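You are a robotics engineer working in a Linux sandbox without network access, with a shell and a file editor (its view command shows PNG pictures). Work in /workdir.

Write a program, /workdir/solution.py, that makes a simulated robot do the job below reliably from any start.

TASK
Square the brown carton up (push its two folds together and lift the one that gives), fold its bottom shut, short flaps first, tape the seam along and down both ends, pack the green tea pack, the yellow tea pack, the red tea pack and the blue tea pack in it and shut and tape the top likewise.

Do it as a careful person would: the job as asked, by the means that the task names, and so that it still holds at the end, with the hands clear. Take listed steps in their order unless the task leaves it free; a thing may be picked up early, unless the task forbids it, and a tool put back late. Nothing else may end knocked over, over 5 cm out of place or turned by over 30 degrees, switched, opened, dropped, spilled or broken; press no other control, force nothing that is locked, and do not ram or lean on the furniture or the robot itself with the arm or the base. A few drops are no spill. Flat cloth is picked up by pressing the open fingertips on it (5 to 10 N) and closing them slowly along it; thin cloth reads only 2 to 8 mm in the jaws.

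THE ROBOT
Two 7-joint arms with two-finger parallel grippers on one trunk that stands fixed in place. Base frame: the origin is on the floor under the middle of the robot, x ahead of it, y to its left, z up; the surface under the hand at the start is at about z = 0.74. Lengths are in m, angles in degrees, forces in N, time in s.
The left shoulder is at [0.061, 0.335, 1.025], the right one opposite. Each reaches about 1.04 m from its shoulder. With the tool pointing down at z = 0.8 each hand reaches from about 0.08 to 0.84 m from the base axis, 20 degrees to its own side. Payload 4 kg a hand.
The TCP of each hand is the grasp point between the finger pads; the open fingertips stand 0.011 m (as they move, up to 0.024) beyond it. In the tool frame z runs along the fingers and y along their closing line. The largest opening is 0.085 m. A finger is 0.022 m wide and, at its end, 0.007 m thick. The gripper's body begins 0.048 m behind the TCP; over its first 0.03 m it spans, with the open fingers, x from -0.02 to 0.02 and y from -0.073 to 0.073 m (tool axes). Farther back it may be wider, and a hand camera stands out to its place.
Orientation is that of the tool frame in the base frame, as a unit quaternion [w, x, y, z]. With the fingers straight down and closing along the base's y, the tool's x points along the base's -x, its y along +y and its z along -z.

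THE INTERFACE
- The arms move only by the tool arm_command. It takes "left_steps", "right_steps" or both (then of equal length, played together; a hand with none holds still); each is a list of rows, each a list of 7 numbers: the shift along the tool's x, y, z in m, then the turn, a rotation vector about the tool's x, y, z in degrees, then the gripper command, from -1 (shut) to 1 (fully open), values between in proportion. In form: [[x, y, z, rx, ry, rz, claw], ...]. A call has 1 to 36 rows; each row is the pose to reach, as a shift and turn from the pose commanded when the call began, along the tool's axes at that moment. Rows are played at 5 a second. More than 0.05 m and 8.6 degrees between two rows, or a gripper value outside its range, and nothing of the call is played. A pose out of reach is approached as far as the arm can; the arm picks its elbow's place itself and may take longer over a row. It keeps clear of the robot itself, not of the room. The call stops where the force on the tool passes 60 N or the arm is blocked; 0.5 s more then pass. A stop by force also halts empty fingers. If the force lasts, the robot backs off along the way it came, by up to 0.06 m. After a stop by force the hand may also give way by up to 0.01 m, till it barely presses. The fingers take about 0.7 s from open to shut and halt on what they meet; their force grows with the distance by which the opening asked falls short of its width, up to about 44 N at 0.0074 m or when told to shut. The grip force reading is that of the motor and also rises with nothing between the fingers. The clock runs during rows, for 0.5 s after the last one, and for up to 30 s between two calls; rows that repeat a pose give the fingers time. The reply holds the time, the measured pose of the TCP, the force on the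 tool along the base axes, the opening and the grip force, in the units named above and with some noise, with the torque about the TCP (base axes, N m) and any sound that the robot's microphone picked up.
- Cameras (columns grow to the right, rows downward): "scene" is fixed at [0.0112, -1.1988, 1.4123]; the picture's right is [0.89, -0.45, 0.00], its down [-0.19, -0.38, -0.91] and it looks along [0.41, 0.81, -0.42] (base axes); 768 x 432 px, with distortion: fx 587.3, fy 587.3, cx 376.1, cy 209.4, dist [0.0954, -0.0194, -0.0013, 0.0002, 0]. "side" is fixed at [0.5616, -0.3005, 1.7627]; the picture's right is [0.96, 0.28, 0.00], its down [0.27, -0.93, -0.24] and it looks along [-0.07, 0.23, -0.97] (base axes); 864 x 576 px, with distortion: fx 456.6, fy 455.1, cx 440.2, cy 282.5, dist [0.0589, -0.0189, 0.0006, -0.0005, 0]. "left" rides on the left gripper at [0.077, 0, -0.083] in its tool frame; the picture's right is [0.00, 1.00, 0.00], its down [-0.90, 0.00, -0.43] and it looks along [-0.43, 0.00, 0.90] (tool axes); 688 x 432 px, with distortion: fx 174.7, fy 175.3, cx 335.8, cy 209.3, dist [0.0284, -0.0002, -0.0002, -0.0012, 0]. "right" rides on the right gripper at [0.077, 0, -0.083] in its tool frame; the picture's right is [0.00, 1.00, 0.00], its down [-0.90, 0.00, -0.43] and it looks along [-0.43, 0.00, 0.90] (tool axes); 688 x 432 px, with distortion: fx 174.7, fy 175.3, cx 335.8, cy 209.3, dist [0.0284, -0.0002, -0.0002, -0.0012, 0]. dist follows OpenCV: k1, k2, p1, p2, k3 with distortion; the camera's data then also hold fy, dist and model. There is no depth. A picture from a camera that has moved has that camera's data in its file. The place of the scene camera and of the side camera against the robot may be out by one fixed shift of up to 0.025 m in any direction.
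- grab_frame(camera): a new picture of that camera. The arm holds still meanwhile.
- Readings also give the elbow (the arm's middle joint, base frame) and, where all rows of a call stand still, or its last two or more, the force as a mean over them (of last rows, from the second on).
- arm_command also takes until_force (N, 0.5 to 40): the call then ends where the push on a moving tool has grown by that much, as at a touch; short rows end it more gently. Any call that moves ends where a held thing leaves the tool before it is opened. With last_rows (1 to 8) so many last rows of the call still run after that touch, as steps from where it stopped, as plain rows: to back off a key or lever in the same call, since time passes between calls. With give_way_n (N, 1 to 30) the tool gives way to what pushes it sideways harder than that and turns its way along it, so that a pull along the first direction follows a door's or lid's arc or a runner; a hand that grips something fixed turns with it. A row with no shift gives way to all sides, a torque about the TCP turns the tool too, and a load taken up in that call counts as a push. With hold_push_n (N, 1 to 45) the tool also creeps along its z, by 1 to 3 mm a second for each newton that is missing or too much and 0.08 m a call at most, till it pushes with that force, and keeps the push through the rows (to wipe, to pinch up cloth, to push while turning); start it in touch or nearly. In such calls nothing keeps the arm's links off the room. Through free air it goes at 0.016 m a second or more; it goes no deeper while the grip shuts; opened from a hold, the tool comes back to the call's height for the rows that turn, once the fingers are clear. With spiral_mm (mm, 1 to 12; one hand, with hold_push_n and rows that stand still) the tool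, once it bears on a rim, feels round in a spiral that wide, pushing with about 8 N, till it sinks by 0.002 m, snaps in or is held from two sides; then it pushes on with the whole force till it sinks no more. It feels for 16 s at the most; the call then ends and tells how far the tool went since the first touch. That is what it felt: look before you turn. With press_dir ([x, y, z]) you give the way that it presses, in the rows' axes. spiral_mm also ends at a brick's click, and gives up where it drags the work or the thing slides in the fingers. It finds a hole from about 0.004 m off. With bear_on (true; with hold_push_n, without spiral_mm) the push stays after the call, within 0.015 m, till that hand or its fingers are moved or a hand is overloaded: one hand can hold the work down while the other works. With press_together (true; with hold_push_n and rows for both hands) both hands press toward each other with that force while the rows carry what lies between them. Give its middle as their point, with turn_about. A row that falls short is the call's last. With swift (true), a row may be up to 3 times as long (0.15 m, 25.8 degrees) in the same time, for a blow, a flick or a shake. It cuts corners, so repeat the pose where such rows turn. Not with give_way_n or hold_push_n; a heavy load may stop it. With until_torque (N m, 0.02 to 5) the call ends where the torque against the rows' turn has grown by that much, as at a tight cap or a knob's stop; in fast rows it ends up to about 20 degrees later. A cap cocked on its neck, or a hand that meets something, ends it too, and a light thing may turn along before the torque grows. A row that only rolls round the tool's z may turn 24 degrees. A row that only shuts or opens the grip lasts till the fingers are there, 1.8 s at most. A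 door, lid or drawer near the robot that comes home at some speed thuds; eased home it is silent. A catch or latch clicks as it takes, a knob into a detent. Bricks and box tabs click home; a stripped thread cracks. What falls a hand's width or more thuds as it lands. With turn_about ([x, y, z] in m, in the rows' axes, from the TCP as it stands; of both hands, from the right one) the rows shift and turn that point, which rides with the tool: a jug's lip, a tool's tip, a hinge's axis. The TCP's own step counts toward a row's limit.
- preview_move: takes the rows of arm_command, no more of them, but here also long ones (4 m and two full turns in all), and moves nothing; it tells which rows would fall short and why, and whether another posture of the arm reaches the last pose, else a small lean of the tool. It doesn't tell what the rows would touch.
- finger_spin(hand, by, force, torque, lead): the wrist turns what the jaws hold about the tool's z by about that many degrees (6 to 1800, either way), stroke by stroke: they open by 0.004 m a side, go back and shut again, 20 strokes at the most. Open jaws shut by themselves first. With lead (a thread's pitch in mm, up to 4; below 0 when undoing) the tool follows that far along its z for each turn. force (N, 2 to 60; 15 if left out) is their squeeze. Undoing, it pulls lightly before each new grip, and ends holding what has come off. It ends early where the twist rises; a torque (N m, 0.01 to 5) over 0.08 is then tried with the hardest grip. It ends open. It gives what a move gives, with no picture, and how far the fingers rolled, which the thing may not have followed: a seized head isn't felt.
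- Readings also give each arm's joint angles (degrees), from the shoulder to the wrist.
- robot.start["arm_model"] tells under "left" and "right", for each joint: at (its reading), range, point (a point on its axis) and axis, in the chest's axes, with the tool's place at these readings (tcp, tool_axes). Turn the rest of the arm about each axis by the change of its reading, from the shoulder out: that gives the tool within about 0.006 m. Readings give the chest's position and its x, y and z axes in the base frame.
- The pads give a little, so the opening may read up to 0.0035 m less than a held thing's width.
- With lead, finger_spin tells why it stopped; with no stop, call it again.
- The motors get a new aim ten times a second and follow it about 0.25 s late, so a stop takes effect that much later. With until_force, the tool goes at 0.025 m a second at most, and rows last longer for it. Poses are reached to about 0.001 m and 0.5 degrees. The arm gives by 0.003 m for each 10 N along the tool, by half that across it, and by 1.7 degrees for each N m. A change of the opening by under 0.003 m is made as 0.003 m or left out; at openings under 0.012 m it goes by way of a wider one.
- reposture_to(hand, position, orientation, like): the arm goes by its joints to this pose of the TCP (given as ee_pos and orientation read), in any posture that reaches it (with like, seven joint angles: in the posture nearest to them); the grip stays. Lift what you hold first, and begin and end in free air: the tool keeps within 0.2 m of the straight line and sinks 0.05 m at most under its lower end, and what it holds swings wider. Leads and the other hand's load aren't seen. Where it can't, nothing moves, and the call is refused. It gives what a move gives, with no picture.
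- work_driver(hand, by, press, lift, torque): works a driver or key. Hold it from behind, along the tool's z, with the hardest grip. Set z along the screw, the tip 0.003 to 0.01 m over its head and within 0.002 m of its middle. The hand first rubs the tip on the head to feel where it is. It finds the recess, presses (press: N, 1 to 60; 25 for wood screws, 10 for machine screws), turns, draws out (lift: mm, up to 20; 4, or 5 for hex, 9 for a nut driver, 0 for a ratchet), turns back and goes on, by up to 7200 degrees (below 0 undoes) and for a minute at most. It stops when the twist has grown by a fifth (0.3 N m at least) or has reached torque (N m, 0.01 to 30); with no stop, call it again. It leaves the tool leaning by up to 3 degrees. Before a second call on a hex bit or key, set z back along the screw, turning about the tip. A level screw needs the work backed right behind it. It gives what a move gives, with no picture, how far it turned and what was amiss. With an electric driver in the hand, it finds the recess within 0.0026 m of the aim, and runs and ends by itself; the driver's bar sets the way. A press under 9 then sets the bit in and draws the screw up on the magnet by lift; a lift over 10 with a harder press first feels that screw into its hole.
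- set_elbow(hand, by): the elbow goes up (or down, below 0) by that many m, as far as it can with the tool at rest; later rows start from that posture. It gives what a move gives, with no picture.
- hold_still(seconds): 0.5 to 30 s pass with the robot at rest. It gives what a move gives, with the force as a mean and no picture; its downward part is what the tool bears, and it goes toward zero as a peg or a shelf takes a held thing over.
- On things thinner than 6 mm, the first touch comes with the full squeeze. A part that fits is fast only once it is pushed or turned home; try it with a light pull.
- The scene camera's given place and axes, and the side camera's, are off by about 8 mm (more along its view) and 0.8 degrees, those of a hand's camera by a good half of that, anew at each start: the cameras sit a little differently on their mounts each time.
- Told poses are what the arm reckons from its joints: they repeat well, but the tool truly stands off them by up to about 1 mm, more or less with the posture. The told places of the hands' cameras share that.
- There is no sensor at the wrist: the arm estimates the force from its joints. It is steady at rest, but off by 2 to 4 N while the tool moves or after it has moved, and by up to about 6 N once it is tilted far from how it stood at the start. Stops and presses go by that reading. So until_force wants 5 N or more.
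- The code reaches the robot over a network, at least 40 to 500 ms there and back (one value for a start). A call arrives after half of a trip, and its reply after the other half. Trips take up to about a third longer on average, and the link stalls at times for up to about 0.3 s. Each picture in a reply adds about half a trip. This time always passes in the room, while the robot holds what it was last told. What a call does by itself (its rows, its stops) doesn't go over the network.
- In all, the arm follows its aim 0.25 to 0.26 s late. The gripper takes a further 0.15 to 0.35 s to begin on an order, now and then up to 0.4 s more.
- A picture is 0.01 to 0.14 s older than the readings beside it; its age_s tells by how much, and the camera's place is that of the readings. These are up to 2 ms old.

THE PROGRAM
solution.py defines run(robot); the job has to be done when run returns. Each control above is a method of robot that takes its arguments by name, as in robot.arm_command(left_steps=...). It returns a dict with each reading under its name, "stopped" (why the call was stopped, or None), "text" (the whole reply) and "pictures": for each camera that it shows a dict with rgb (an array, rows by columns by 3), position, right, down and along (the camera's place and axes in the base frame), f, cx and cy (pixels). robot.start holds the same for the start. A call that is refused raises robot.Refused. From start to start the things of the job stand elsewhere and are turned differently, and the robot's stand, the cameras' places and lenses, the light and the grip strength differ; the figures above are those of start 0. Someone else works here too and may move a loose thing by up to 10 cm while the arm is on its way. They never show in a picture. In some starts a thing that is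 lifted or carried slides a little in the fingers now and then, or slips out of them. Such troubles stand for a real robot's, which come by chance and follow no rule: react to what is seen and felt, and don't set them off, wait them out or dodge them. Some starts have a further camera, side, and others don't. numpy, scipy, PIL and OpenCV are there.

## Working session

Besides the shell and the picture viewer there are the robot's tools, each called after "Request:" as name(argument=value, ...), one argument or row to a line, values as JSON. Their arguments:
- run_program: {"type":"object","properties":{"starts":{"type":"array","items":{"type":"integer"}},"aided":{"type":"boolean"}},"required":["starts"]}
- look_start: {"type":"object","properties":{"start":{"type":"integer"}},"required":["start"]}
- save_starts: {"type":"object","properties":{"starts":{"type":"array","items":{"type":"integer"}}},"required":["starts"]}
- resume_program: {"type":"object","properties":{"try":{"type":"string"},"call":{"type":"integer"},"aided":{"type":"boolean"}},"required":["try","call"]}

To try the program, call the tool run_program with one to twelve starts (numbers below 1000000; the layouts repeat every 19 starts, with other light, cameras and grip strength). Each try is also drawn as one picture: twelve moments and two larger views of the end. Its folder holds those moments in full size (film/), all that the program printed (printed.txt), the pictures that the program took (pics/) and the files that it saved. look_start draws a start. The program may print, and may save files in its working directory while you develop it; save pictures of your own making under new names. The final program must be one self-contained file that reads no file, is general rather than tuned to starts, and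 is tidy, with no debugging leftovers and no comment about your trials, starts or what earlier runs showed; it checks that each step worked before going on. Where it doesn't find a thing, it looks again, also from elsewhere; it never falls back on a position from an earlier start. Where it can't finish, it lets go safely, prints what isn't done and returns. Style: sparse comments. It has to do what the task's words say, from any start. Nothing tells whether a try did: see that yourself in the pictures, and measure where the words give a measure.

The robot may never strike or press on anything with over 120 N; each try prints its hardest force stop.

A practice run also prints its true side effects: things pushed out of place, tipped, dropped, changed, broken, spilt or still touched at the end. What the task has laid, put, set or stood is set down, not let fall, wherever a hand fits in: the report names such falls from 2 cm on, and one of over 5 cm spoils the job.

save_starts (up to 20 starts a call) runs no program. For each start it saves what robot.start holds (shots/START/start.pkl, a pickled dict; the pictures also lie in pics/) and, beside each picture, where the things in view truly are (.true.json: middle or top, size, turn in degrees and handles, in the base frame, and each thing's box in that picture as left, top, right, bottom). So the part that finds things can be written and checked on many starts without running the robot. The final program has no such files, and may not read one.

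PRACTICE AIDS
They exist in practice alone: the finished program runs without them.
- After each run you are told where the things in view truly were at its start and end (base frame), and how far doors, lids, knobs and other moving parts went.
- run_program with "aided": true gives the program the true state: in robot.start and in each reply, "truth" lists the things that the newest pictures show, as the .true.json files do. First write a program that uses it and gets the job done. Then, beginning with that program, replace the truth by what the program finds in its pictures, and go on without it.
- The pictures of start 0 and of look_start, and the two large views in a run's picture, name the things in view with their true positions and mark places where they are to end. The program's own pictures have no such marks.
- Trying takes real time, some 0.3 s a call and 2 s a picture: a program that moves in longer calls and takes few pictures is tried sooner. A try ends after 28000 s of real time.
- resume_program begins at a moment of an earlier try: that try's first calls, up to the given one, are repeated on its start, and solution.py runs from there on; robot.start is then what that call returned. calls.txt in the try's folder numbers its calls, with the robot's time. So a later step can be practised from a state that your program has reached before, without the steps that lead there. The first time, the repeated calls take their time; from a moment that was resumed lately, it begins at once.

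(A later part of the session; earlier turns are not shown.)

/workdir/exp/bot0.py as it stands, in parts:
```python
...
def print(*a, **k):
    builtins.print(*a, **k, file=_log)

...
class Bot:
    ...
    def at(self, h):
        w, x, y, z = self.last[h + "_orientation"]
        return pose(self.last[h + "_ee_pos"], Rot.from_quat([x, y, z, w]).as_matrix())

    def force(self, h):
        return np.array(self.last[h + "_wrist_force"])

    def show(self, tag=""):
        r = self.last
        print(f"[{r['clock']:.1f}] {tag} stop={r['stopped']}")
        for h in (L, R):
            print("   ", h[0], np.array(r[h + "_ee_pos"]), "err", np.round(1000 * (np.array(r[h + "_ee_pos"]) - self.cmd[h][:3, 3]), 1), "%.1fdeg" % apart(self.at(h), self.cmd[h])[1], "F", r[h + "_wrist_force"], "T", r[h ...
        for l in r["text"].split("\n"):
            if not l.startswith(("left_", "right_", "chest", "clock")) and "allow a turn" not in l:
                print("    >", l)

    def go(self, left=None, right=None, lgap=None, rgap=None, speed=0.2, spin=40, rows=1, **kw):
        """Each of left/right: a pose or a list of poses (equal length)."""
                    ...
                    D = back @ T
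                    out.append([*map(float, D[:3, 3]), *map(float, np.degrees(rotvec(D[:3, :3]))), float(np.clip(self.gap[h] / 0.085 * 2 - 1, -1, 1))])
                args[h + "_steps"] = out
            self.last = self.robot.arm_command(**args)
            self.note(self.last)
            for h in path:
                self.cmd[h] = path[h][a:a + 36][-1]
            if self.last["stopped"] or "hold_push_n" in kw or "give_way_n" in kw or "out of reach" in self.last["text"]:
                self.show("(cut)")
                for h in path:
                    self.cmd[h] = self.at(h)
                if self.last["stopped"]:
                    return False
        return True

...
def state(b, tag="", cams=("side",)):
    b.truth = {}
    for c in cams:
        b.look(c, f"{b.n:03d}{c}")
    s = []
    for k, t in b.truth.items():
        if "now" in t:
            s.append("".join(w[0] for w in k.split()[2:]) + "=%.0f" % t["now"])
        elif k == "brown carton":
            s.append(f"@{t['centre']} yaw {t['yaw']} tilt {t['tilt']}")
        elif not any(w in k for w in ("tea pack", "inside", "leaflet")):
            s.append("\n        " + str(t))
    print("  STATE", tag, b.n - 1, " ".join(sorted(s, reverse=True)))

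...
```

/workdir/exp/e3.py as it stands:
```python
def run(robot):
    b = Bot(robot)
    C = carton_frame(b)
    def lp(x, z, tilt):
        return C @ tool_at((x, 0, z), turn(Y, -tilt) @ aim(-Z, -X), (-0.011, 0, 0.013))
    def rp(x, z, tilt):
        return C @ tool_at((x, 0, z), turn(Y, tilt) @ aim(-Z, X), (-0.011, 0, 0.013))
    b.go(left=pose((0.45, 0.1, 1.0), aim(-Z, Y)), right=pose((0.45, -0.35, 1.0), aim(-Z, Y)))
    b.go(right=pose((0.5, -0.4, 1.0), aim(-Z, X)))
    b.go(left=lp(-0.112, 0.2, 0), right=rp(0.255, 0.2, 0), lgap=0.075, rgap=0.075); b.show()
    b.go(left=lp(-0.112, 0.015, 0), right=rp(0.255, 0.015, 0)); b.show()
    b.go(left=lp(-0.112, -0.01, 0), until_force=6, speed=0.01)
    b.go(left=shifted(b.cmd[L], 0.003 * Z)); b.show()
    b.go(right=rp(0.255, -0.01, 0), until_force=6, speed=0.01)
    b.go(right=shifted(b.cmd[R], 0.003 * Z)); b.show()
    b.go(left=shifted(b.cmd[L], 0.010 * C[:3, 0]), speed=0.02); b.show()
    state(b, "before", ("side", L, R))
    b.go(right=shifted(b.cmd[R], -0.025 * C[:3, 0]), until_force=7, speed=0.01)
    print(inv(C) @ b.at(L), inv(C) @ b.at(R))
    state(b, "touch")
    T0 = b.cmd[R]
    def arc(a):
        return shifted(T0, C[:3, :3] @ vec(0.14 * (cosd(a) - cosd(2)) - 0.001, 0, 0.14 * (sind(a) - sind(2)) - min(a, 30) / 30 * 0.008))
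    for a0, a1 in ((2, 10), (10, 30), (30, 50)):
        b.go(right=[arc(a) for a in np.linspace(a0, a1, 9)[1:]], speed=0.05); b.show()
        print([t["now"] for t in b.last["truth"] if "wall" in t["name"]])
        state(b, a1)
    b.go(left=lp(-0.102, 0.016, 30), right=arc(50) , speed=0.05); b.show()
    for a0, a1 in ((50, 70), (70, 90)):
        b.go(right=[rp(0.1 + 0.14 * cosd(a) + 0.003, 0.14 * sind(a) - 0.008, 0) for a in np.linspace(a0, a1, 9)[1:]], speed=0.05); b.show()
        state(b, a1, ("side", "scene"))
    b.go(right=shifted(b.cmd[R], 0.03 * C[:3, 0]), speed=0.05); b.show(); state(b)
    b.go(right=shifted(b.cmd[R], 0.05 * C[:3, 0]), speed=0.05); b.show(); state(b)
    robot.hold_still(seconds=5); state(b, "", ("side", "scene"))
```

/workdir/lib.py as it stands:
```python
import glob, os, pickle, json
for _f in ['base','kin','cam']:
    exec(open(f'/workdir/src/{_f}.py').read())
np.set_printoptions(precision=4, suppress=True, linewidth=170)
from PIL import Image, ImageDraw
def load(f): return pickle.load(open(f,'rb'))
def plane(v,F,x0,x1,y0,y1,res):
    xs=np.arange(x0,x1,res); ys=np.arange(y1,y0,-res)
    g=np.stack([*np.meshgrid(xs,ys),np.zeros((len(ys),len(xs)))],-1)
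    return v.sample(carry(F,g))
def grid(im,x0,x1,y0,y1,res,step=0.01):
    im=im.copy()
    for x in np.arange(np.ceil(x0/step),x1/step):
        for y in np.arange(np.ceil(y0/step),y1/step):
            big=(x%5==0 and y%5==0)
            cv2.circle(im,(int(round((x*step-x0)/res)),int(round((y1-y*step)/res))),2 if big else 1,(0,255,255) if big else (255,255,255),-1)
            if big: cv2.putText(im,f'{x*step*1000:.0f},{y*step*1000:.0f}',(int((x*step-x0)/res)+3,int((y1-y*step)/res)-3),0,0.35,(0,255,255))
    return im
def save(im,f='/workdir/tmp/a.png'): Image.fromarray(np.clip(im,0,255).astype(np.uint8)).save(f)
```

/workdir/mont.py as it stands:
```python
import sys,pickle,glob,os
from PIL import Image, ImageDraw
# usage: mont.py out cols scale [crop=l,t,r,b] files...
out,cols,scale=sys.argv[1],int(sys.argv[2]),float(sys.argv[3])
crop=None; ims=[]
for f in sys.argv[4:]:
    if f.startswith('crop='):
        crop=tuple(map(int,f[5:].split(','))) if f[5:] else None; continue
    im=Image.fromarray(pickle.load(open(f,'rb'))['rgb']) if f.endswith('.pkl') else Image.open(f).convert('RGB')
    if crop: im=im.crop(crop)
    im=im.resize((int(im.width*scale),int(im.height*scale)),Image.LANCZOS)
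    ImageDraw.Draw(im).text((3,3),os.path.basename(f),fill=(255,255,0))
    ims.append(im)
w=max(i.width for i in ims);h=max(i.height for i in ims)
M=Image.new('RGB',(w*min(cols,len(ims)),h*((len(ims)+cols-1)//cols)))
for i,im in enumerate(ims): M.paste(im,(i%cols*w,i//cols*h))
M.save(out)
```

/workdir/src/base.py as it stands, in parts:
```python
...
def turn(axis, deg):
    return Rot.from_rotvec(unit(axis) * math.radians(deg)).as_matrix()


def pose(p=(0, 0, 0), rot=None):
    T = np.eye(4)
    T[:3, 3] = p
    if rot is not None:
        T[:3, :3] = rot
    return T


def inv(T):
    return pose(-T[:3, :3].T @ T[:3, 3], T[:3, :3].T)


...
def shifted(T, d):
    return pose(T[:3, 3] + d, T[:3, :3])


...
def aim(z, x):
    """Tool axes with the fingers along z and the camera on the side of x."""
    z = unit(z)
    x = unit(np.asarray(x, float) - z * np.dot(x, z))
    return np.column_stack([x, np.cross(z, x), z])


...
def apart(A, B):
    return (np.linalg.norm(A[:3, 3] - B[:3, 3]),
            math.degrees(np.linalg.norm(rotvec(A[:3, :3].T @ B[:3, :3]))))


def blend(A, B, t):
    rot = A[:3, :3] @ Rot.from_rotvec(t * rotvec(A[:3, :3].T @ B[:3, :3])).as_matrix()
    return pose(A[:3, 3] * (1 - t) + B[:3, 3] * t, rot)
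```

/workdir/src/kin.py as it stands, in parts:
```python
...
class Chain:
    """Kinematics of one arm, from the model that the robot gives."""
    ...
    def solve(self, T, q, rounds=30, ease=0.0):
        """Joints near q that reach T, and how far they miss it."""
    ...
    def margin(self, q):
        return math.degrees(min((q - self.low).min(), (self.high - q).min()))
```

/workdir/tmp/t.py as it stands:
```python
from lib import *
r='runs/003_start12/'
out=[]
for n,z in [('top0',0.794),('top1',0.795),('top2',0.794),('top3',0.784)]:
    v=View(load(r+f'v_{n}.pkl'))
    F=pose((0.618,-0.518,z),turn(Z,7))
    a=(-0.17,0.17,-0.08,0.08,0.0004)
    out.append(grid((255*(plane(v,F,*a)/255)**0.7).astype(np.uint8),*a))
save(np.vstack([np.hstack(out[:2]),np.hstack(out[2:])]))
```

```bash
cd /workdir; cut -c1-170 runs/004_start0/log.txt | head -70; cat > py <<'E'
#!/bin/bash
cd /workdir; PYTHONPATH=$PYTHONPATH:/workdir exec python3 "$@"
E
chmod +x py; ./py tmp/t.py
```

```text
[3.2] (cut) stop=None
    l [0.4498 0.1008 1.0017] err [-0.2  0.8  1.7] 3.9deg F [0.3, 0.4, -0.6] T [-0.19, 0.14, 0.1] gap 0.0851 0.0 q [  -5.   72. -118.   86.   72.  117.  175.]
    r [ 0.4493 -0.3505  0.9992] err [-0.7 -0.5 -0.8] 0.4deg F [-0.7, 3.5, -0.4] T [-0.26, -0.15, 0.05] gap 0.0851 0.1 q [-37.  19. -45.  98.  15.  68.  78.]
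    > left hand out of reach, approached as far as the arm can: row 12 (row 12: joint 6, 7 at its end (1 is at the shoulder); short by 0.001 m and 4.0 degrees)
[7.8] (cut) stop=None
    l [0.4638 0.0602 0.9874] err [-48.2 104.1  34.4] 2.1deg F [-0.8, 0.3, 1.5] T [-0.16, -0.11, 0.06] gap 0.0751 0.1 q [   1.   74. -116.   82.   77.  117.  175.]
    r [ 0.5227 -0.41    0.9842] err [-36.7  20.   31.2] 52.9deg F [-0.7, 1.2, 2.2] T [-0.15, -0.17, -0.16] gap 0.0751 0.0 q [-19.  26. -14.  86.   6.  69. -25.]
    > left hand out of reach, approached as far as the arm can: row 4 (row 4: joint 6, 7 at its end (1 is at the shoulder); short by 0.016 m and 0.0 degrees)
[7.8]  stop=None
    l [0.4638 0.0602 0.9874] err [0. 0. 0.] 0.0deg F [-0.8, 0.3, 1.5] T [-0.16, -0.11, 0.06] gap 0.0751 0.1 q [   1.   74. -116.   82.   77.  117.  175.]
    r [ 0.5227 -0.41    0.9842] err [0. 0. 0.] 0.0deg F [-0.7, 1.2, 2.2] T [-0.15, -0.17, -0.16] gap 0.0751 0.0 q [-19.  26. -14.  86.   6.  69. -25.]
    > left hand out of reach, approached as far as the arm can: row 4 (row 4: joint 6, 7 at its end (1 is at the shoulder); short by 0.016 m and 0.0 degrees)
[9.4] (cut) stop=None
    l [0.487  0.0062 0.8721] err [-25.   50.1 104.1] 0.9deg F [-0.3, 0.8, 0.1] T [-0.34, 0.03, 0.03] gap 0.0751 0.2 q [   8.   88. -115.   81.   92.  114.  175.]
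    r [ 0.5436 -0.4224  0.8604] err [-15.8   7.6  92.4] 22.6deg F [0.0, 3.7, 0.4] T [-0.4, -0.08, -0.27] gap 0.0751 0.1 q [-15.  36.  -6.  93.   5.  51. -54.]
    > left hand out of reach, approached as far as the arm can: row 4 (row 4: joint 7 at its end (1 is at the shoulder); short by 0.012 m and 0.0 degrees)
[9.4]  stop=None
    l [0.487  0.0062 0.8721] err [0. 0. 0.] 0.0deg F [-0.3, 0.8, 0.1] T [-0.34, 0.03, 0.03] gap 0.0751 0.2 q [   8.   88. -115.   81.   92.  114.  175.]
    r [ 0.5436 -0.4224  0.8604] err [0. 0. 0.] 0.0deg F [0.0, 3.7, 0.4] T [-0.4, -0.08, -0.27] gap 0.0751 0.1 q [-15.  36.  -6.  93.   5.  51. -54.]
    > left hand out of reach, approached as far as the arm can: row 4 (row 4: joint 7 at its end (1 is at the shoulder); short by 0.012 m and 0.0 degrees)
[13.4] (cut) stop=None
    l [ 0.4897 -0.0023  0.8484] err [-10.   16.9  41.8] 0.1deg F [0.1, -1.7, 0.8] T [0.16, 0.05, 0.05] gap 0.0751 0.1 q [  10.   93. -118.   81.   99.  117.  176.]
    r [ 0.5435 -0.4223  0.8604] err [-0.1  0.1  0. ] 0.3deg F [-0.6, 2.7, -0.6] T [-0.3, -0.15, -0.24] gap 0.0751 0.1 q [-15.  36.  -6.  93.   5.  51. -54.]
    > left hand out of reach, approached as far as the arm can: row 14 (row 14: joint 6, 7 at its end (1 is at the shoulder); short by 0.003 m and 1.0 degrees)
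[14.8] (cut) stop=None
    l [ 0.4932 -0.0067  0.8348] err [-18.8  37.2  91.8] 0.5deg F [-1.5, -0.5, 1.0] T [0.09, -0.18, 0.14] gap 0.0751 0.0 q [   7.   87. -106.   80.   90.  106.  175.]
    r [ 0.5435 -0.4223  0.8603] err [-0.1  0.1 -0.1] 0.3deg F [-0.6, 2.6, -0.4] T [-0.29, -0.16, -0.23] gap 0.0751 0.0 q [-15.  36.  -6.  93.   5.  51. -54.]
    > left hand out of reach, approached as far as the arm can: row 1 (row 1: joint 7 at its end (1 is at the shoulder); short by 0.033 m and 0.0 degrees)
[15.6]  stop=None
    l [ 0.4927 -0.0068  0.8371] err [-0.5 -0.1 -0.7] 0.2deg F [0.5, -0.1, -0.1] T [0.01, 0.13, 0.13] gap 0.0751 0.1 q [   7.   87. -106.   80.   90.  106.  175.]
    r [ 0.5435 -0.4223  0.8603] err [-0.1  0.1 -0.1] 0.3deg F [-0.6, 2.7, -0.5] T [-0.3, -0.16, -0.23] gap 0.0751 0.0 q [-15.  36.  -6.  93.   5.  51. -54.]
[28.5] (cut) stop=stopped in row 21 (right hand): the force on the tool changed by as much as was asked; the commanded pose now lies on the row's line, as far along as th
    l [ 0.4928 -0.0068  0.8372] err [-0.4 -0.1 -0.6] 0.0deg F [0.5, -0.1, 0.0] T [0.02, 0.14, 0.14] gap 0.0751 0.1 q [   7.   87. -106.   80.   90.  106.  175.]
    r [ 0.558  -0.4288  0.7544] err [-1.4  1.2 11.4] 2.1deg F [2.0, 1.6, 2.5] T [-0.14, 0.22, 0.12] gap 0.0751 0.0 q [-11.  48.   1.  94.  -1.  39. -69.]
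    > stopped in row 21 (right hand): the force on the tool changed by as much as was asked; the commanded pose now lies on the row's line, as far along as the tool got
[29.4]  stop=None
    l [ 0.4928 -0.0068  0.8372] err [-0.4 -0.1 -0.6] 0.0deg F [0.4, -0.1, 0.1] T [0.01, 0.11, 0.14] gap 0.0751 0.0 q [   7.   87. -106.   80.   90.  106.  175.]
    r [ 0.5578 -0.4288  0.7577] err [-0.2  0.   0.3] 0.1deg F [-0.8, 3.5, -0.5] T [-0.36, -0.1, 0.06] gap 0.0751 0.0 q [-11.  47.   1.  94.  -1.  39. -69.]
[30.6] (cut) stop=None
    l [ 0.4935 -0.0116  0.8361] err [-0.9  5.  -1.7] 0.5deg F [-0.7, -0.2, 1.0] T [0.02, -0.06, 0.16] gap 0.0751 0.0 q [   7.   87. -105.   79.   90.  106.  175.]
    r [ 0.5578 -0.4289  0.7576] err [-0.2 -0.1  0.2] 0.1deg F [-0.8, 3.6, -0.4] T [-0.38, -0.1, 0.05] gap 0.0751 0.1 q [-11.  47.   1.  94.  -1.  39. -69.]
    > left hand out of reach, approached as far as the arm can: row 3 (row 3: joint 7 at its end (1 is at the shoulder); short by 0.005 m and 0.0 degrees)
[30.6]  stop=None
    l [ 0.4935 -0.0116  0.8361] err [0. 0. 0.] 0.0deg F [-0.7, -0.2, 1.0] T [0.02, -0.06, 0.16] gap 0.0751 0.0 q [   7.   87. -105.   79.   90.  106.  175.]
    r [ 0.5578 -0.4289  0.7576] err [-0.2 -0.1  0.2] 0.1deg F [-0.8, 3.6, -0.4] T [-0.38, -0.1, 0.05] gap 0.0751 0.1 q [-11.  47.   1.  94.  -1.  39. -69.]
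    > left hand out of reach, approached as far as the arm can: row 3 (row 3: joint 7 at its end (1 is at the shoulder); short by 0.005 m and 0.0 degrees)
  STATE before 2 rw=2 rtf=-0 rbf=-0 lw=2 ltf=0 lbf=0 bw=178 btf=0 bbf=0 @[0.527, -0.166, 0.742] yaw -83.0 tilt 0 
        {'name': 'red tape gun', 'centre': [0.49, -0.56, 0.769], 'size': [0.307, 0.125, 0.058], 'yaw': 1.0, 'tilt': 0, 'foot_top_z': [0.74, 0.798], 'handles': [[0.397, -0
[[-0.9999 -0.0123  0.0016 -0.1573]
 [-0.0123  0.9999  0.0042 -0.0145]
 [-0.0017  0.0041 -1.      0.0961]
 [ 0.      0.      0.      1.    ]] [[ 0.9994  0.0351  0.0028  0.2392]
 [ 0.0351 -0.9994 -0.0001 -0.0018]
 [ 0.0028  0.0002 -1.      0.0173]
 [ 0.      0.      0.      1.    ]]
  STATE touch 3 rw=2 rtf=-0 rbf=-0 lw=2 ltf=0 lbf=0 bw=178 btf=0 bbf=0 @[0.521, -0.155, 0.742] yaw -82.0 tilt 0 
        {'name': 'red tape gun', 'centre': [0.49, -0.56, 0.769], 'size': [0.307, 0.125, 0.058], 'yaw': 1.0, 'tilt': 0, 'foot_top_z': [0.74, 0.798], 'handles': [[0.397, -0
[37.3]  stop=None
    l [ 0.4934 -0.0116  0.8361] err [-0.1  0.   0. ] 0.0deg F [-0.6, -0.3, 1.0] T [0.04, -0.05, 0.15] gap 0.0751 0.0 q [   7.   87. -105.   79.   90.  106.  175.]
    r [ 0.5544 -0.4011  0.7744] err [-0.2 -0.1  0.2] 0.1deg F [-0.3, 3.2, 0.7] T [-0.42, -0.08, -0.03] gap 0.0751 0.1 q [ -8.  45.   1.  95.  -1.  40. -72.]
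[2.0, 178.0, 2.0]
  STATE 10 4 rw=2 rtf=-0 rbf=-0 lw=2 ltf=0 lbf=0 bw=178 btf=0 bbf=0 @[0.521, -0.154, 0.742] yaw -82.0 tilt 0 
        {'name': 'red tape gun', 'centre': [0.49, -0.56, 0.769], 'size': [0.307, 0.125, 0.058], 'yaw': 1.0, 'tilt': 0, 'foot_top_z': [0.74, 0.798], 'handles': [[0.397, -0
[39.9]  stop=None
    l [ 0.4935 -0.0116  0.8361] err [0. 0. 0.] 0.0deg F [-0.7, -0.3, 1.0] T [0.03, -0.05, 0.15] gap 0.0751 0.0 q [   7.   87. -105.   79.   90.  106.  175.]
    r [ 0.5526 -0.3843  0.8146] err [0.  0.2 0.1] 0.0deg F [-0.1, 2.6, -1.8] T [-0.14, -0.19, -0.01] gap 0.0751 0.0 q [ -5.  40.   2.  94.  -1.  45. -73.]
[2.0, 178.0, 2.0]
  STATE 30 5 rw=2 rtf=-0 rbf=-0 lw=2 ltf=0 lbf=0 bw=178 btf=0 bbf=0 @[0.521, -0.154, 0.742] yaw -82.0 tilt 0 
        {'name': 'red tape gun', 'centre': [0.49, -0.56, 0.769], 'size': [0.307, 0.125, 0.058], 'yaw': 1.0, 'tilt': 0, 'foot_top_z': [0.74, 0.798], 'handles': [[0.397, -0
[42.5]  stop=None
```

```bash
cd /workdir; cat >> src/kin.py <<'E'

    def follow(self, path, q):
        """The joints at the end of a path, with the worst miss and the least margin on it."""
        worst, least = 0.0, 180.0
        for T in path:
            q, miss = self.solve(T, q, 8, 0.3)
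            worst, least = max(worst, miss), min(least, self.margin(q))
        return q, worst, least


def swing(A, B, extra=0):
    """Poses from A to B; the roll about the fingers takes that many more full turns."""
    tip = np.cross(A[:3, 2], B[:3, 2])
    lean = math.atan2(np.linalg.norm(tip), A[:3, 2] @ B[:3, 2])
    tip = tip / (np.linalg.norm(tip) + 1e-12) * lean
    rest = (Rot.from_rotvec(tip).as_matrix() @ A[:3, :3]).T @ B[:3, :3]
    roll = math.degrees(math.atan2(rest[1, 0], rest[0, 0])) + 360 * extra
    n = max(1, math.ceil(math.hypot(roll, math.degrees(lean)) / 8.4), math.ceil(apart(A, B)[0] / 0.048))
    return [pose(A[:3, 3] * (1 - t) + B[:3, 3] * t,
                 Rot.from_rotvec(tip * t).as_matrix() @ A[:3, :3] @ turn(Z, roll * t))
            for t in np.arange(1, n + 1) / n]
E
cat >> exp/bot0.py <<'E'

def chains(robot):
    m = robot.start.get("arm_model") or ARM_MODEL
    chest = pose(robot.start["chest position"], np.array(robot.start["chest axes"]).T)
    return {h: Chain(m[h], chest) for h in (L, R)}

def resample(A, path, n):
    full = [A] + path
    out = []
    for k in range(1, n + 1):
        s = k * len(path) / n
        i = min(int(s), len(path) - 1)
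        out.append(blend(full[i], full[i + 1], s - i))
    return out

def travel(b, left=None, right=None, **kw):
    if not hasattr(b, "chain"):
        b.chain = chains(b.robot)
    paths = {}
    for h, T in ((L, left), (R, right)):
        if T is None:
            continue
        best = None
        for extra in (0, 1, -1):
            p = swing(b.cmd[h], T, extra)
            if extra and len(p) > 42:
                continue
            q, worst, least = b.chain[h].follow(p, np.radians(b.last[h + "_joint angles"]))
            cost = worst * 10000 + max(0, abs(np.degrees(q[6])) - 120) + len(p) * 0.1
            if best is None or cost < best[0]:
                best = cost, p, q, worst
        print("  plan", h, np.round(np.degrees(best[2])), "miss %.4f" % best[3])
        paths[h] = best[1]
    n = max(len(p) for p in paths.values())
    return b.go(**{h: resample(b.cmd[h], p, n) for h, p in paths.items()}, speed=0.249, spin=42.9, **kw)
E
python3 - <<'E'
import pickle
d=pickle.load(open('/workdir/shots/0/start.pkl','rb'))
s=open('/workdir/exp/bot0.py').read()
s+="\nARM_MODEL = "+repr(d['arm_model'])+"\n"
s=s.replace('("tea pack", "inside", "leaflet")','("tea pack", "inside", "leaflet", "tape gun")')
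s=s.replace('''self.show("(cut)")
''','''print("  cut:", (self.last["stopped"] or "")[:90], [l[:200] for l in self.last["text"].split("\\n") if "out of reach" in l])
''')
s=s.replace('''    def show(self, tag=""):
        r = self.last
        print(f"[{r['clock']:.1f}] {tag} stop={r['stopped']}")
        for h in (L, R):
            print("   ", h[0],''','''    def show(self, tag="", hands=(L, R)):
        r = self.last
        for h in hands:
            print(f"[{r['clock']:.1f}] {tag}", h[0],''')
s=s.replace('''and "allow a turn" not in l:''','''and "allow a turn" not in l and "stopped in" not in l and "out of reach" not in l:''')
open('/workdir/exp/bot0.py','w').write(s)
s=open('/workdir/exp/e3.py').read()
s=s.replace('''    b.go(left=pose((0.45, 0.1, 1.0), aim(-Z, Y)), right=pose((0.45, -0.35, 1.0), aim(-Z, Y)))
    b.go(right=pose((0.5, -0.4, 1.0), aim(-Z, X)))
    b.go(left=lp''','''    travel(b, left=lp''')
s=s.replace("    print(inv(C) @ b.at(L), inv(C) @ b.at(R))\n","    print((inv(C) @ b.at(L))[:3,3], (inv(C) @ b.at(R))[:3,3])\n")
s=s.replace("    b.go(left=lp(-0.102, 0.016, 30), right=arc(50) , speed=0.05); b.show()\n","    b.go(left=lp(-0.102, 0.012, 15), right=arc(50) , speed=0.05); b.show()\n")
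open('/workdir/exp/e3.py','w').write(s)
E
cat > mk <<'E'
#!/bin/bash
cd /workdir; cat src/base.py src/kin.py src/cam.py exp/bot0.py "$@" > solution.py; python3 -m py_compile solution.py
E
chmod +x mk; ./mk exp/e3.py
```

```text
(no output)
```

View /workdir/tmp/a.png

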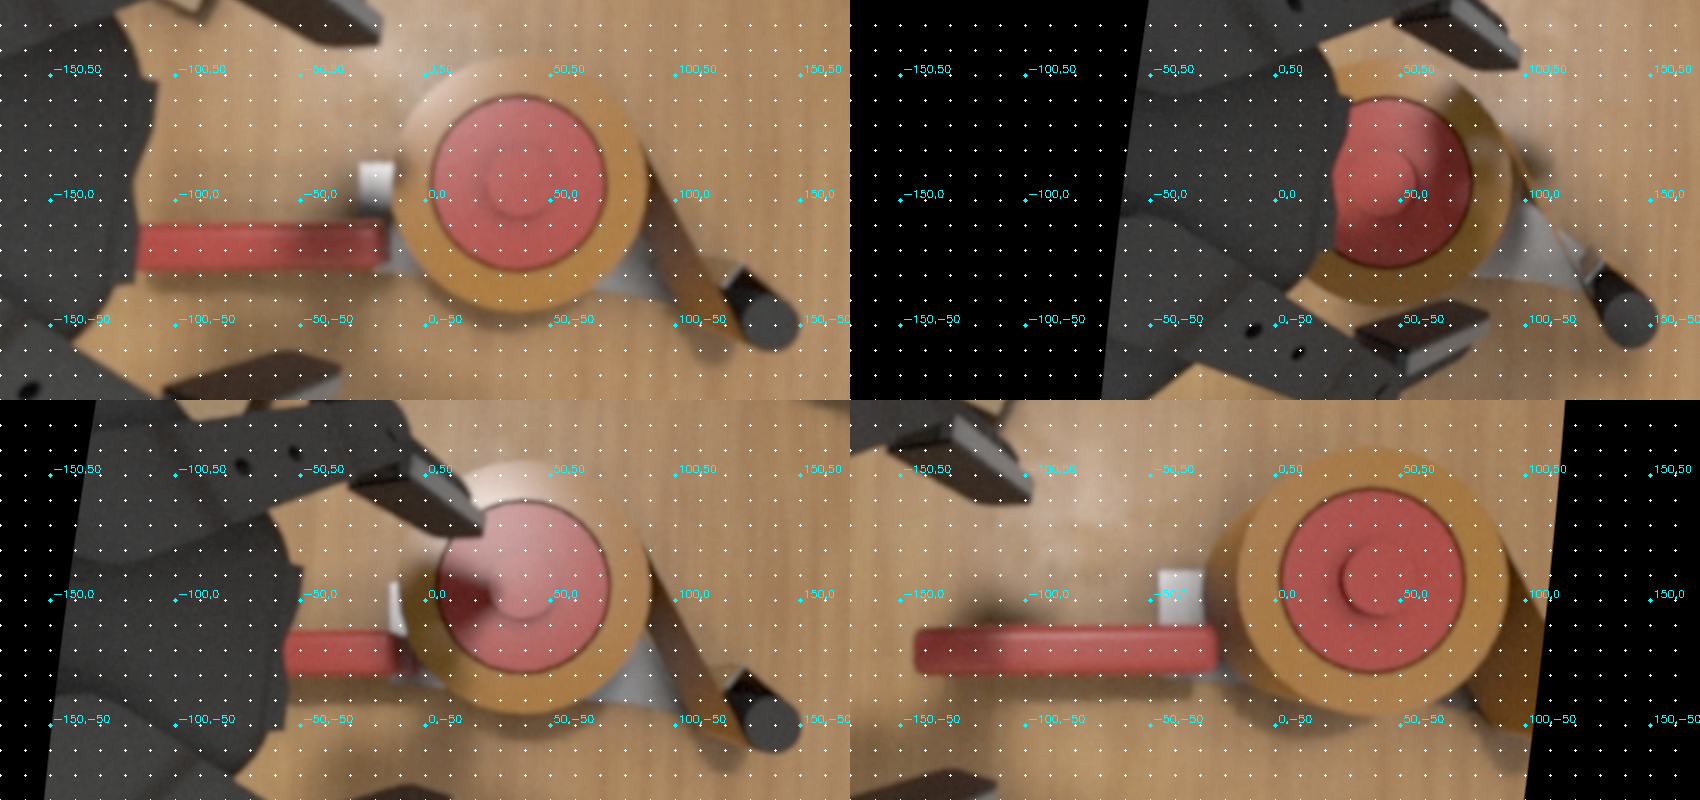

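Request:
run_program(
  starts=[0],
  aided=true,
)

```text
start 0: the program ran to its end; ended at 48 s after 32 calls; force stops 0; side effects: none; picture: runs/005_start0/film.png
truly, at the start (base frame, m): brown carton middle [0.527, -0.166, 0.742], turned -83.0 degrees; tea pack middle [0.366, -0.013, 0.78], turned 149.0 degrees; brown carton inside top [0.483, -0.171, 0.813], turned -83.0 degrees; tea pack middle [0.356, 0.114, 0.78], turned -166.0 degrees; tea pack middle [0.501, 0.018, 0.78], turned -63.0 degrees; tea pack middle [0.626, 0.01, 0.78], turned -125.0 degrees; brown carton left bottom flap middle [0.442, -0.145, 0.748], turned to 0.0 degrees (shut 90.0, open 0.0); brown carton front bottom flap middle [0.441, -0.176, 0.742], turned to 0.0 degrees (shut 90.0, open 0.0); brown carton back bottom flap middle [0.458, -0.315, 0.751], turned to 0.0 degrees (shut 90.0, open 0.0); brown carton left wall middle [0.524, -0.136, 0.748], turned to 2.0 degrees (shut 90.0, open 0.0); brown carton right bottom flap middle [0.465, -0.344, 0.744], turned to -0.0 degrees (shut 90.0, open 0.0); brown carton back wall middle [0.544, -0.305, 0.751], turned to 178.0 degrees (shut 90.0, open 0.0); brown carton right wall middle [0.547, -0.335, 0.744], turned to 2.0 degrees (shut 90.0, open 0.0); brown carton left top flap middle [0.605, -0.126, 0.748], turned to 0.0 degrees (shut 90.0, open 0.0); brown carton front top flap middle [0.613, -0.155, 0.742], turned to 0.0 degrees (shut 90.0, open 0.0); brown carton back top flap middle [0.629, -0.294, 0.751], turned to 0.0 degrees (shut 90.0, open 0.0)
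truly, at the end (base frame, m): tea pack middle [0.366, -0.013, 0.78], turned 149.0 degrees; brown carton inside top [0.486, -0.131, 0.813], turned -83.0 degrees; tea pack middle [0.356, 0.114, 0.78], turned -166.0 degrees; tea pack middle [0.497, 0.059, 0.78], turned -80.0 degrees; tea pack middle [0.624, 0.034, 0.78], turned -126.0 degrees; brown carton left wall middle [0.526, -0.096, 0.748], turned to 2.0 degrees (shut 90.0, open 0.0); brown carton left bottom flap middle [0.445, -0.106, 0.748], turned to 0.2 degrees (shut 90.0, open 0.0); brown carton left top flap middle [0.608, -0.087, 0.748], turned to 0.4 degrees (shut 90.0, open 0.0); brown carton front bottom flap middle [0.444, -0.136, 0.742], turned to 0.0 degrees (shut 90.0, open 0.0); brown carton front top flap middle [0.616, -0.116, 0.742], turned to 0.0 degrees (shut 90.0, open 0.0); red tape gun middle [0.49, -0.56, 0.769], turned 1.0 degrees; brown carton right wall middle [0.55, -0.295, 0.744], turned to 2.0 degrees (shut 90.0, open 0.0); brown carton back wall middle [0.546, -0.265, 0.751], turned to 178.0 degrees (shut 90.0, open 0.0); brown carton right bottom flap middle [0.468, -0.305, 0.744], turned to 0.0 degrees (shut 90.0, open 0.0); brown carton right top flap middle [0.631, -0.286, 0.744], turned to 0.1 degrees (shut 90.0, open 0.0); brown carton back bottom flap middle [0.46, -0.275, 0.75], turned to 0.3 degrees (shut 90.0, open 0.0)
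truly, parts that move: brown carton left bottom flap turns from 90 (shut) to 0 (open) degrees: 0 at the start, 0 to 0.2 on the way, 0.2 at the end; brown carton front bottom flap turns from 90 (shut) to 0 (open) degrees: 0 at the start, 0 to 0.2 on the way, 0 at the end; brown carton back bottom flap turns from 90 (shut) to 0 (open) degrees: 0 at the start, 0 to 0.3 on the way, 0.3 at the end; brown carton left wall turns from 90 (shut) to 0 (open) degrees: 2 at the start, 2 to 2 on the way, 2 at the end; brown carton right bottom flap turns from 90 (shut) to 0 (open) degrees: -0 at the start, -0 to -0 on the way, 0 at the end; brown carton back wall turns from 90 (shut) to 0 (open) degrees: 178 at the start, 178 to 178 on the way, 178 at the end; brown carton right wall turns from 90 (shut) to 0 (open) degrees: 2 at the start, 2 to 2 on the way, 2 at the end; brown carton left top flap turns from 90 (shut) to 0 (open) degrees: 0 at the start, 0 to 0.4 on the way, 0.4 at the end
```

```bash
cd /workdir; cut -c1-150 runs/005_start0/log.txt | head -34; ls runs/005_start0; ./py mont.py tmp/a.png 2 1 runs/005_start0/v_001left.pkl runs/005_start0/v_002right.pkl crop=100,50,768,432 runs/005_start0/film/0[67]*
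```

```text
  plan left [  56.   45.   37.   63.  -26.   80. -120.] miss 0.0000
  plan right [-12.  31.  -1.  81.   1.  67. -72.] miss 0.0000
[7.3]  l [ 0.512  -0.0439  0.953 ] err [-0.  0. -0.] 0.1deg F [-0.8, 1.7, 0.8] T [-0.33, -0.11, 0.01] gap 0.0751 0.0 q [  56.   45.   36.   63.  -25. 
[7.3]  r [ 0.5599 -0.4304  0.9537] err [ 0.5 -0.4  0.7] 0.3deg F [1.1, 1.6, 2.4] T [-0.13, 0.07, -0.06] gap 0.0751 0.1 q [-11.  31.   0.  81.  -0.  67
[9.0]  l [ 0.512  -0.0439  0.7681] err [-0.   0.   0.1] 0.2deg F [0.2, -0.1, -0.6] T [-0.17, 0.07, 0.01] gap 0.0751 0.0 q [  55.   57.   32.   75.  -3
[9.0]  r [ 0.5593 -0.4308  0.7679] err [-0.1 -0.8 -0.1] 0.1deg F [1.2, 2.5, -0.4] T [-0.32, 0.14, -0.16] gap 0.0751 0.1 q [-12.  46.  -0.  93.   0.  4
  cut: stopped in row 10 (left hand): the force on the tool changed by as much as was asked; the  []
[12.6]  l [ 0.5119 -0.0437  0.7583] err [-0.2  0.4  0.4] 0.1deg F [-1.7, -0.2, -1.3] T [-0.05, -0.22, 0.02] gap 0.0751 0.2 q [  55.   58.   31.   76. 
[12.6]  r [ 0.5592 -0.4306  0.7683] err [-0.2 -0.6  0.3] 0.0deg F [0.2, 3.2, -0.4] T [-0.47, 0.05, -0.26] gap 0.0751 0.2 q [-12.  46.  -0.  93.   0.  
  cut: stopped in row 9 (right hand): the force on the tool changed by as much as was asked; the  []
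[16.0]  l [ 0.5117 -0.0437  0.7581] err [-0.4  0.4  0.2] 0.2deg F [-1.9, 0.0, -1.7] T [-0.07, -0.24, 0.02] gap 0.0751 0.0 q [  55.   58.   31.   76.  
[16.0]  r [ 0.559  -0.4304  0.7574] err [-0.5  0.5  0. ] 0.0deg F [-1.5, 1.8, 0.2] T [-0.15, -0.33, -0.14] gap 0.0751 0.1 q [-12.  47.  -0.  93.   0. 
[17.3]  l [ 0.5132 -0.0535  0.7576] err [-0.1  0.5 -0.3] 0.2deg F [0.1, 0.9, -0.3] T [-0.29, 0.12, 0.08] gap 0.0751 0.1 q [  56.   58.   32.   74.  -3
[17.3]  r [ 0.5589 -0.4304  0.7573] err [-0.6  0.5 -0.1] 0.0deg F [-1.5, 1.8, 0.2] T [-0.13, -0.34, -0.16] gap 0.0751 0.0 q [-12.  47.  -0.  93.   0. 
  STATE before 2 rw=2 rtf=-0 rbf=-0 lw=2 ltf=0 lbf=0 ftf=0 fbf=0 bw=178 bbf=0 @[0.527, -0.166, 0.742] yaw -83.0 tilt 0
  cut: stopped in row 13 (right hand): the force on the tool changed by as much as was asked; the []
[-0.1161  0.0006  0.0175] [ 0.2458 -0.0005  0.0171]
  STATE touch 3 rw=2 rtf=-0 rbf=-0 lw=2 ltf=0 lbf=0 ftf=0 fbf=0 bw=178 btf=0 bbf=0
[24.2]  l [ 0.5133 -0.0497  0.7574] err [-0.   4.3 -0.5] 0.4deg F [-0.3, 2.9, -0.5] T [-0.13, 0.1, 0.02] gap 0.0751 0.4 q [  55.   58.   32.   74.  -3
[24.2]  r [ 0.5561 -0.4088  0.774 ] err [-0.  -1.8  0.1] 0.2deg F [-0.2, -1.7, -1.1] T [-0.1, -0.22, 0.01] gap 0.0751 0.1 q [ -9.  45.   0.  94.  -0. 
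[2.0, 2.0, 178.0]
  STATE 10 4 rw=2 rtf=-0 rbf=-0 lw=2 ltf=0 lbf=0 ftf=0 fbf=0 bw=178 btf=0 bbf=0
[26.8]  l [ 0.514  -0.0446  0.7573] err [ 0.7  9.4 -0.6] 0.8deg F [-2.5, 9.4, 2.3] T [0.01, 0.0, -0.13] gap 0.0755 0.4 q [  55.   58.   32.   74.  -32
[26.8]  r [ 0.5555 -0.3989  0.8164] err [ 1.4 -8.4  2.2] 0.6deg F [0.3, -11.0, 0.0] T [-0.1, -0.23, -0.06] gap 0.0751 0.0 q [ -7.  40.   1.  94.  -0. 
[2.0, 2.0, 178.0]
  STATE 30 5 rw=2 rtf=-0 rbf=-0 lw=2 ltf=0 lbf=0 ftf=0 fbf=0 bw=178 btf=0 bbf=0
[29.3]  l [ 0.5148 -0.0361  0.7571] err [ 1.5 17.9 -0.8] 1.6deg F [-5.5, 21.9, 4.9] T [0.02, -0.01, -0.42] gap 0.0755 1.0 q [  55.   58.   32.   74.  
[29.3]  r [ 0.5537 -0.3801  0.8579] err [  3.4 -20.6   6.4] 1.5deg F [1.9, -26.1, 7.0] T [-0.44, -0.09, 0.25] gap 0.0759 2.3 q [ -4.  36.   2.  93.   
[2.0, 2.0, 178.0]
  STATE 50 6 rw=2 rtf=-0 rbf=-0 lw=2 ltf=0 lbf=0 ftf=0 fbf=0 bw=178 btf=0 bbf=0
[30.7]  l [ 0.515  -0.0304  0.757 ] err [ 2.1 20.5 -4.7] 2.7deg F [-1.3, 22.4, -0.1] T [0.83, -0.08, -0.5] gap 0.0755 0.7 q [ 46.  52.  22.  88. -42. 
[30.7]  r [ 0.5536 -0.3772  0.8574] err [  3.3 -17.7   5.9] 1.3deg F [3.1, -25.4, 7.4] T [-0.06, -0.11, 0.33] gap 0.0755 1.5 q [ -4.  36.   2.  93.   
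  cut: stopped in row 8 (right hand): the arm was blocked; the commanded pose is now the measured []
[33.5]  l [ 0.5147 -0.0275  0.7568] err [ 1.8 23.4 -4.9] 3.3deg F [0.2, 2.0, -0.8] T [-0.08, 0.09, 0.17] gap 0.0755 0.5 q [ 46.  52.  22.  88. -41.  4
calls.txt
film
film.png
log.txt
pics
printed.txt
solution.py
v_000side.pkl
v_001left.pkl
v_002right.pkl
v_003side.pkl
v_004side.pkl
v_005side.pkl
v_006side.pkl
v_007side.pkl
v_008scene.pkl
v_009side.pkl
v_010scene.pkl
v_011side.pkl
v_012side.pkl
v_013side.pkl
v_014scene.pkl
```

View /workdir/tmp/a.png

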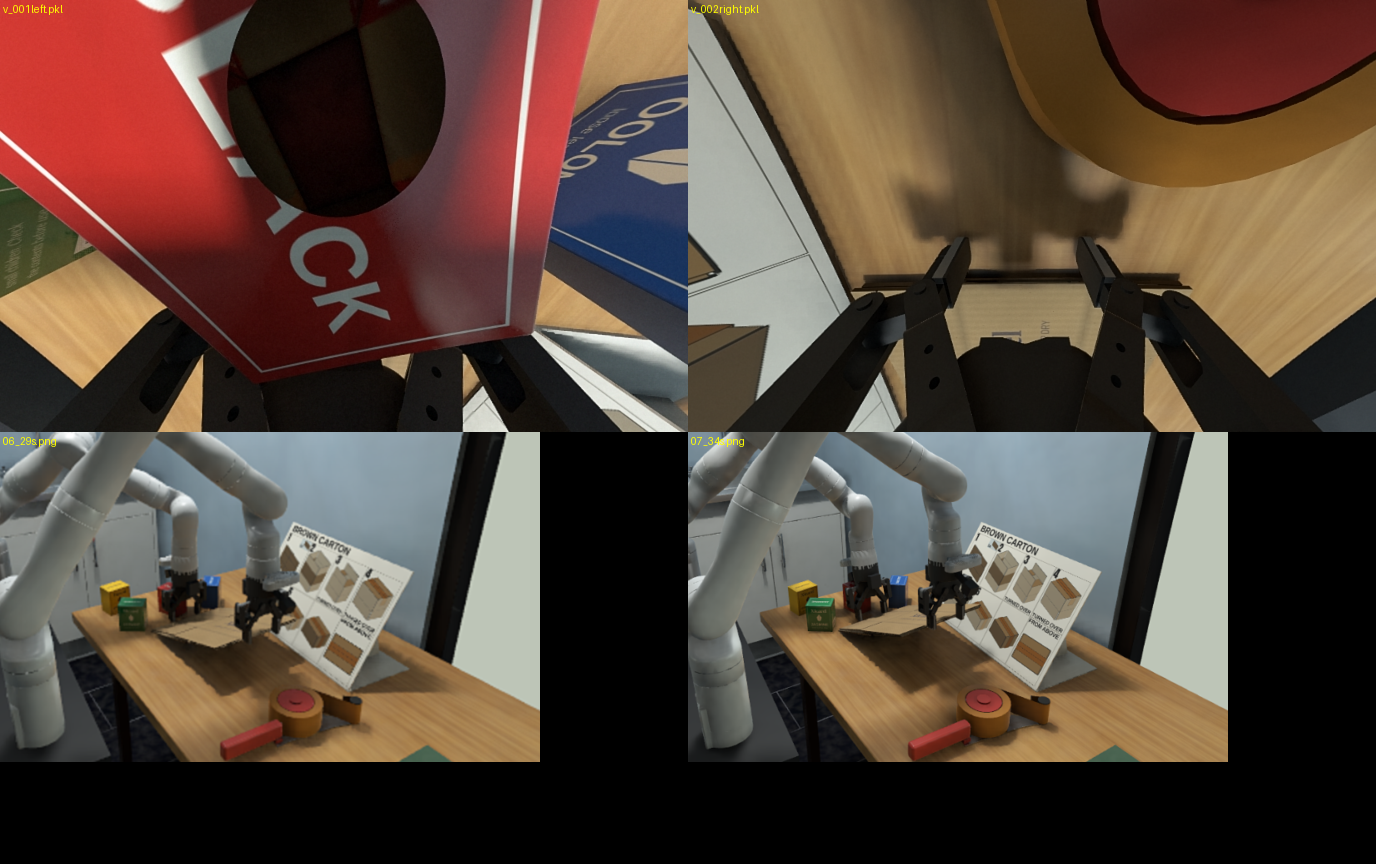

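```bash
cd /workdir; cat runs/005_start0/calls.txt | head -14 | tr '\n' ';'; cat > exp/e4.py <<'E'

def walls(b):
    return [(t["name"][13], t["now"], t["pivot"][2]) for t in b.last["truth"] if "wall" in t["name"]]

def run(robot):
    b = Bot(robot)
    C = pose((0.527, -0.166, 0.74), turn(Z, -83))
    state(b)
    ex = C[:3, 0]
    for i in range(14):
        ok = b.go(left=shifted(b.cmd[L], 0.004 * ex), right=shifted(b.cmd[R], -0.004 * ex), speed=0.01)
        print(i, walls(b), b.force(L), b.force(R), (inv(C) @ b.at(L))[:3, 3], (inv(C) @ b.at(R))[:3, 3])
        if not ok or abs(b.force(R) @ ex) > 52:
            break
    state(b, "", ("side", R))
E
./mk exp/e4.py
```

```text
1 7.3 s arm_command;2 9.0 s arm_command;3 11.7 s arm_command;4 12.6 s arm_command;5 15.2 s arm_command;6 16.0 s arm_command;7 17.3 s arm_command;8 17.5 s grab_frame;9 17.8 s grab_frame;10 18.1 s grab_frame;11 21.6 s arm_command;12 21.8 s grab_frame;13 24.2 s arm_command;14 24.4 s grab_frame;
```

Request:
resume_program(
  try="005_start0",
  call=12,
  aided=true,
)

```text
start 0: the program ran to its end; ended at 34 s after 13 calls; force stops 0; side effects: carton back is still touched; carton left is still touched; picture: runs/006_start0/film.png
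truly, at the start (base frame, m): brown carton middle [0.527, -0.166, 0.742], turned -83.0 degrees; tea pack middle [0.366, -0.013, 0.78], turned 149.0 degrees; brown carton inside top [0.483, -0.171, 0.813], turned -83.0 degrees; tea pack middle [0.356, 0.114, 0.78], turned -166.0 degrees; tea pack middle [0.501, 0.018, 0.78], turned -63.0 degrees; tea pack middle [0.626, 0.01, 0.78], turned -125.0 degrees; brown carton left bottom flap middle [0.442, -0.145, 0.748], turned to 0.0 degrees (shut 90.0, open 0.0); brown carton front bottom flap middle [0.441, -0.176, 0.742], turned to 0.0 degrees (shut 90.0, open 0.0); brown carton back bottom flap middle [0.458, -0.315, 0.751], turned to 0.0 degrees (shut 90.0, open 0.0); brown carton left wall middle [0.524, -0.136, 0.748], turned to 2.0 degrees (shut 90.0, open 0.0); brown carton right bottom flap middle [0.465, -0.344, 0.744], turned to -0.0 degrees (shut 90.0, open 0.0); brown carton back wall middle [0.544, -0.305, 0.751], turned to 178.0 degrees (shut 90.0, open 0.0); brown carton right wall middle [0.547, -0.335, 0.744], turned to 2.0 degrees (shut 90.0, open 0.0); brown carton left top flap middle [0.605, -0.126, 0.748], turned to 0.0 degrees (shut 90.0, open 0.0); brown carton front top flap middle [0.613, -0.155, 0.742], turned to 0.0 degrees (shut 90.0, open 0.0); brown carton back top flap middle [0.629, -0.294, 0.751], turned to 0.0 degrees (shut 90.0, open 0.0)
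truly, at the end (base frame, m): brown carton middle [0.536, -0.156, 0.742], turned -85.0 degrees; tea pack middle [0.366, -0.013, 0.78], turned 149.0 degrees; brown carton inside top [0.492, -0.159, 0.814], turned -85.0 degrees; tea pack middle [0.356, 0.114, 0.78], turned -166.0 degrees; tea pack middle [0.501, 0.018, 0.78], turned -63.0 degrees; tea pack middle [0.626, 0.01, 0.78], turned -125.0 degrees; brown carton left wall middle [0.534, -0.126, 0.75], turned to 3.1 degrees (shut 90.0, open 0.0); brown carton right wall middle [0.55, -0.325, 0.746], turned to 3.1 degrees (shut 90.0, open 0.0); brown carton back wall middle [0.547, -0.295, 0.753], turned to 176.9 degrees (shut 90.0, open 0.0); brown carton left bottom flap middle [0.452, -0.132, 0.75], turned to -0.0 degrees (shut 90.0, open 0.0); brown carton left top flap middle [0.616, -0.119, 0.75], turned to 0.0 degrees (shut 90.0, open 0.0); brown carton right bottom flap middle [0.468, -0.332, 0.746], turned to 0.2 degrees (shut 90.0, open 0.0); brown carton right top flap middle [0.632, -0.318, 0.746], turned to -0.0 degrees (shut 90.0, open 0.0); brown carton front bottom flap middle [0.45, -0.163, 0.742], turned to 0.4 degrees (shut 90.0, open 0.0); brown carton back bottom flap middle [0.461, -0.302, 0.753], turned to 0.0 degrees (shut 90.0, open 0.0); brown carton back top flap middle [0.634, -0.288, 0.753], turned to 0.0 degrees (shut 90.0, open 0.0)
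truly, parts that move: brown carton left bottom flap turns from 90 (shut) to 0 (open) degrees: 0 at the start, 0 to 0 on the way, -0 at the end; brown carton front bottom flap turns from 90 (shut) to 0 (open) degrees: 0 at the start, 0 to 0.4 on the way, 0.4 at the end; brown carton back bottom flap turns from 90 (shut) to 0 (open) degrees: 0 at the start, 0 to 0 on the way, 0 at the end; brown carton left wall turns from 90 (shut) to 0 (open) degrees: 2 at the start, 2 to 3.5 on the way, 3.1 at the end; brown carton right bottom flap turns from 90 (shut) to 0 (open) degrees: -0 at the start, -0 to 0.2 on the way, 0.2 at the end; brown carton back wall turns from 90 (shut) to 0 (open) degrees: 178 at the start, 176.5 to 178 on the way, 176.9 at the end; brown carton right wall turns from 90 (shut) to 0 (open) degrees: 2 at the start, 2 to 3.5 on the way, 3.1 at the end; brown carton left top flap turns from 90 (shut) to 0 (open) degrees: 0 at the start, 0 to 0 on the way, 0 at the end
```

```bash
cd /workdir; cat > lg <<'E'
#!/bin/bash
d=$(ls -d /workdir/runs/* | sort -V | tail -1); ln -sfn $d /workdir/last; echo $d; cut -c1-${1:-200} $d/log.txt
E
chmod +x lg; ./lg
```

```text
/workdir/runs/006_start0
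  STATE  0 rw=2 rtf=-0 rbf=-0 lw=2 ltf=0 lbf=0 fbf=0 bw=178 btf=0 bbf=0 @[0.527, -0.161, 0.742] yaw -83.0 tilt 0
0 [('l', 2.0, 0.749), ('r', 2.0, 0.744), ('b', 178.0, 0.749)] [-1.8  6.1  1.7] [ 0.3 -4.4 -0.6] [-0.1153  0.0016  0.0175] [ 0.2464 -0.      0.0168]
1 [('l', 2.0, 0.749), ('r', 2.0, 0.744), ('b', 178.0, 0.749)] [-2.5 11.3  3.1] [ 0.4 -9.7 -0.2] [-0.115   0.0018  0.0175] [ 0.2464 -0.0002  0.0175]
2 [('l', 2.0, 0.749), ('r', 2.0, 0.744), ('b', 178.0, 0.75)] [-4.2 16.3  5. ] [  3.  -16.4   0. ] [-0.1146  0.0021  0.0175] [ 0.2464 -0.0009  0.0181]
3 [('l', 2.0, 0.749), ('r', 2.0, 0.744), ('b', 178.0, 0.75)] [-6.6 22.7  6.8] [  3.8 -21.9   0.2] [-0.1146  0.0031  0.0174] [ 0.2465 -0.001   0.0186]
4 [('l', 2.8, 0.751), ('r', 2.7, 0.744), ('b', 177.3, 0.75)] [-7.5 26.5  7.9] [  3.6 -26.2  -0.1] [-0.114   0.0035  0.0171] [ 0.2467 -0.0007  0.019 ]
5 [('l', 3.0, 0.751), ('r', 3.0, 0.744), ('b', 177.0, 0.751)] [-9.  32.1  9.4] [  5.  -33.1  -0.2] [-0.1138  0.0042  0.0172] [ 0.2466 -0.0008  0.0196]
6 [('l', 3.1, 0.751), ('r', 3.0, 0.744), ('b', 177.0, 0.751)] [-10.2  37.6  11.1] [  5.5 -37.9   0.1] [-0.1136  0.005   0.0171] [ 0.2468 -0.0006  0.0199]
7 [('l', 3.4, 0.752), ('r', 3.4, 0.744), ('b', 176.6, 0.752)] [-11.1  37.8  12.6] [  7.1 -42.    0.4] [-0.1138  0.0072  0.0173] [ 0.2462 -0.0005  0.0209]
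8 [('l', 3.5, 0.753), ('r', 3.5, 0.744), ('b', 176.5, 0.752)] [-10.1  38.5  13. ] [  5.9 -43.6   0.6] [-0.1159  0.0105  0.0177] [0.2439 0.0002 0.0214]
  cut: stopped in row 2 (left hand): the arm was blocked; the commanded pose is now the measured  []
9 [('l', 3.1, 0.752), ('r', 3.1, 0.744), ('b', 176.9, 0.751)] [ 0.4  1.5 -0.8] [ 0.6 -0.1 -0.1] [-0.1187  0.0145  0.0179] [0.2413 0.0006 0.0213]
  STATE  2 rw=3 rtf=-0 rbf=0 lw=3 ltf=0 lbf=-0 fbf=0 bw=177 btf=0 bbf=0 @[0.536, -0.156, 0.742] yaw -85.0 tilt 0
```

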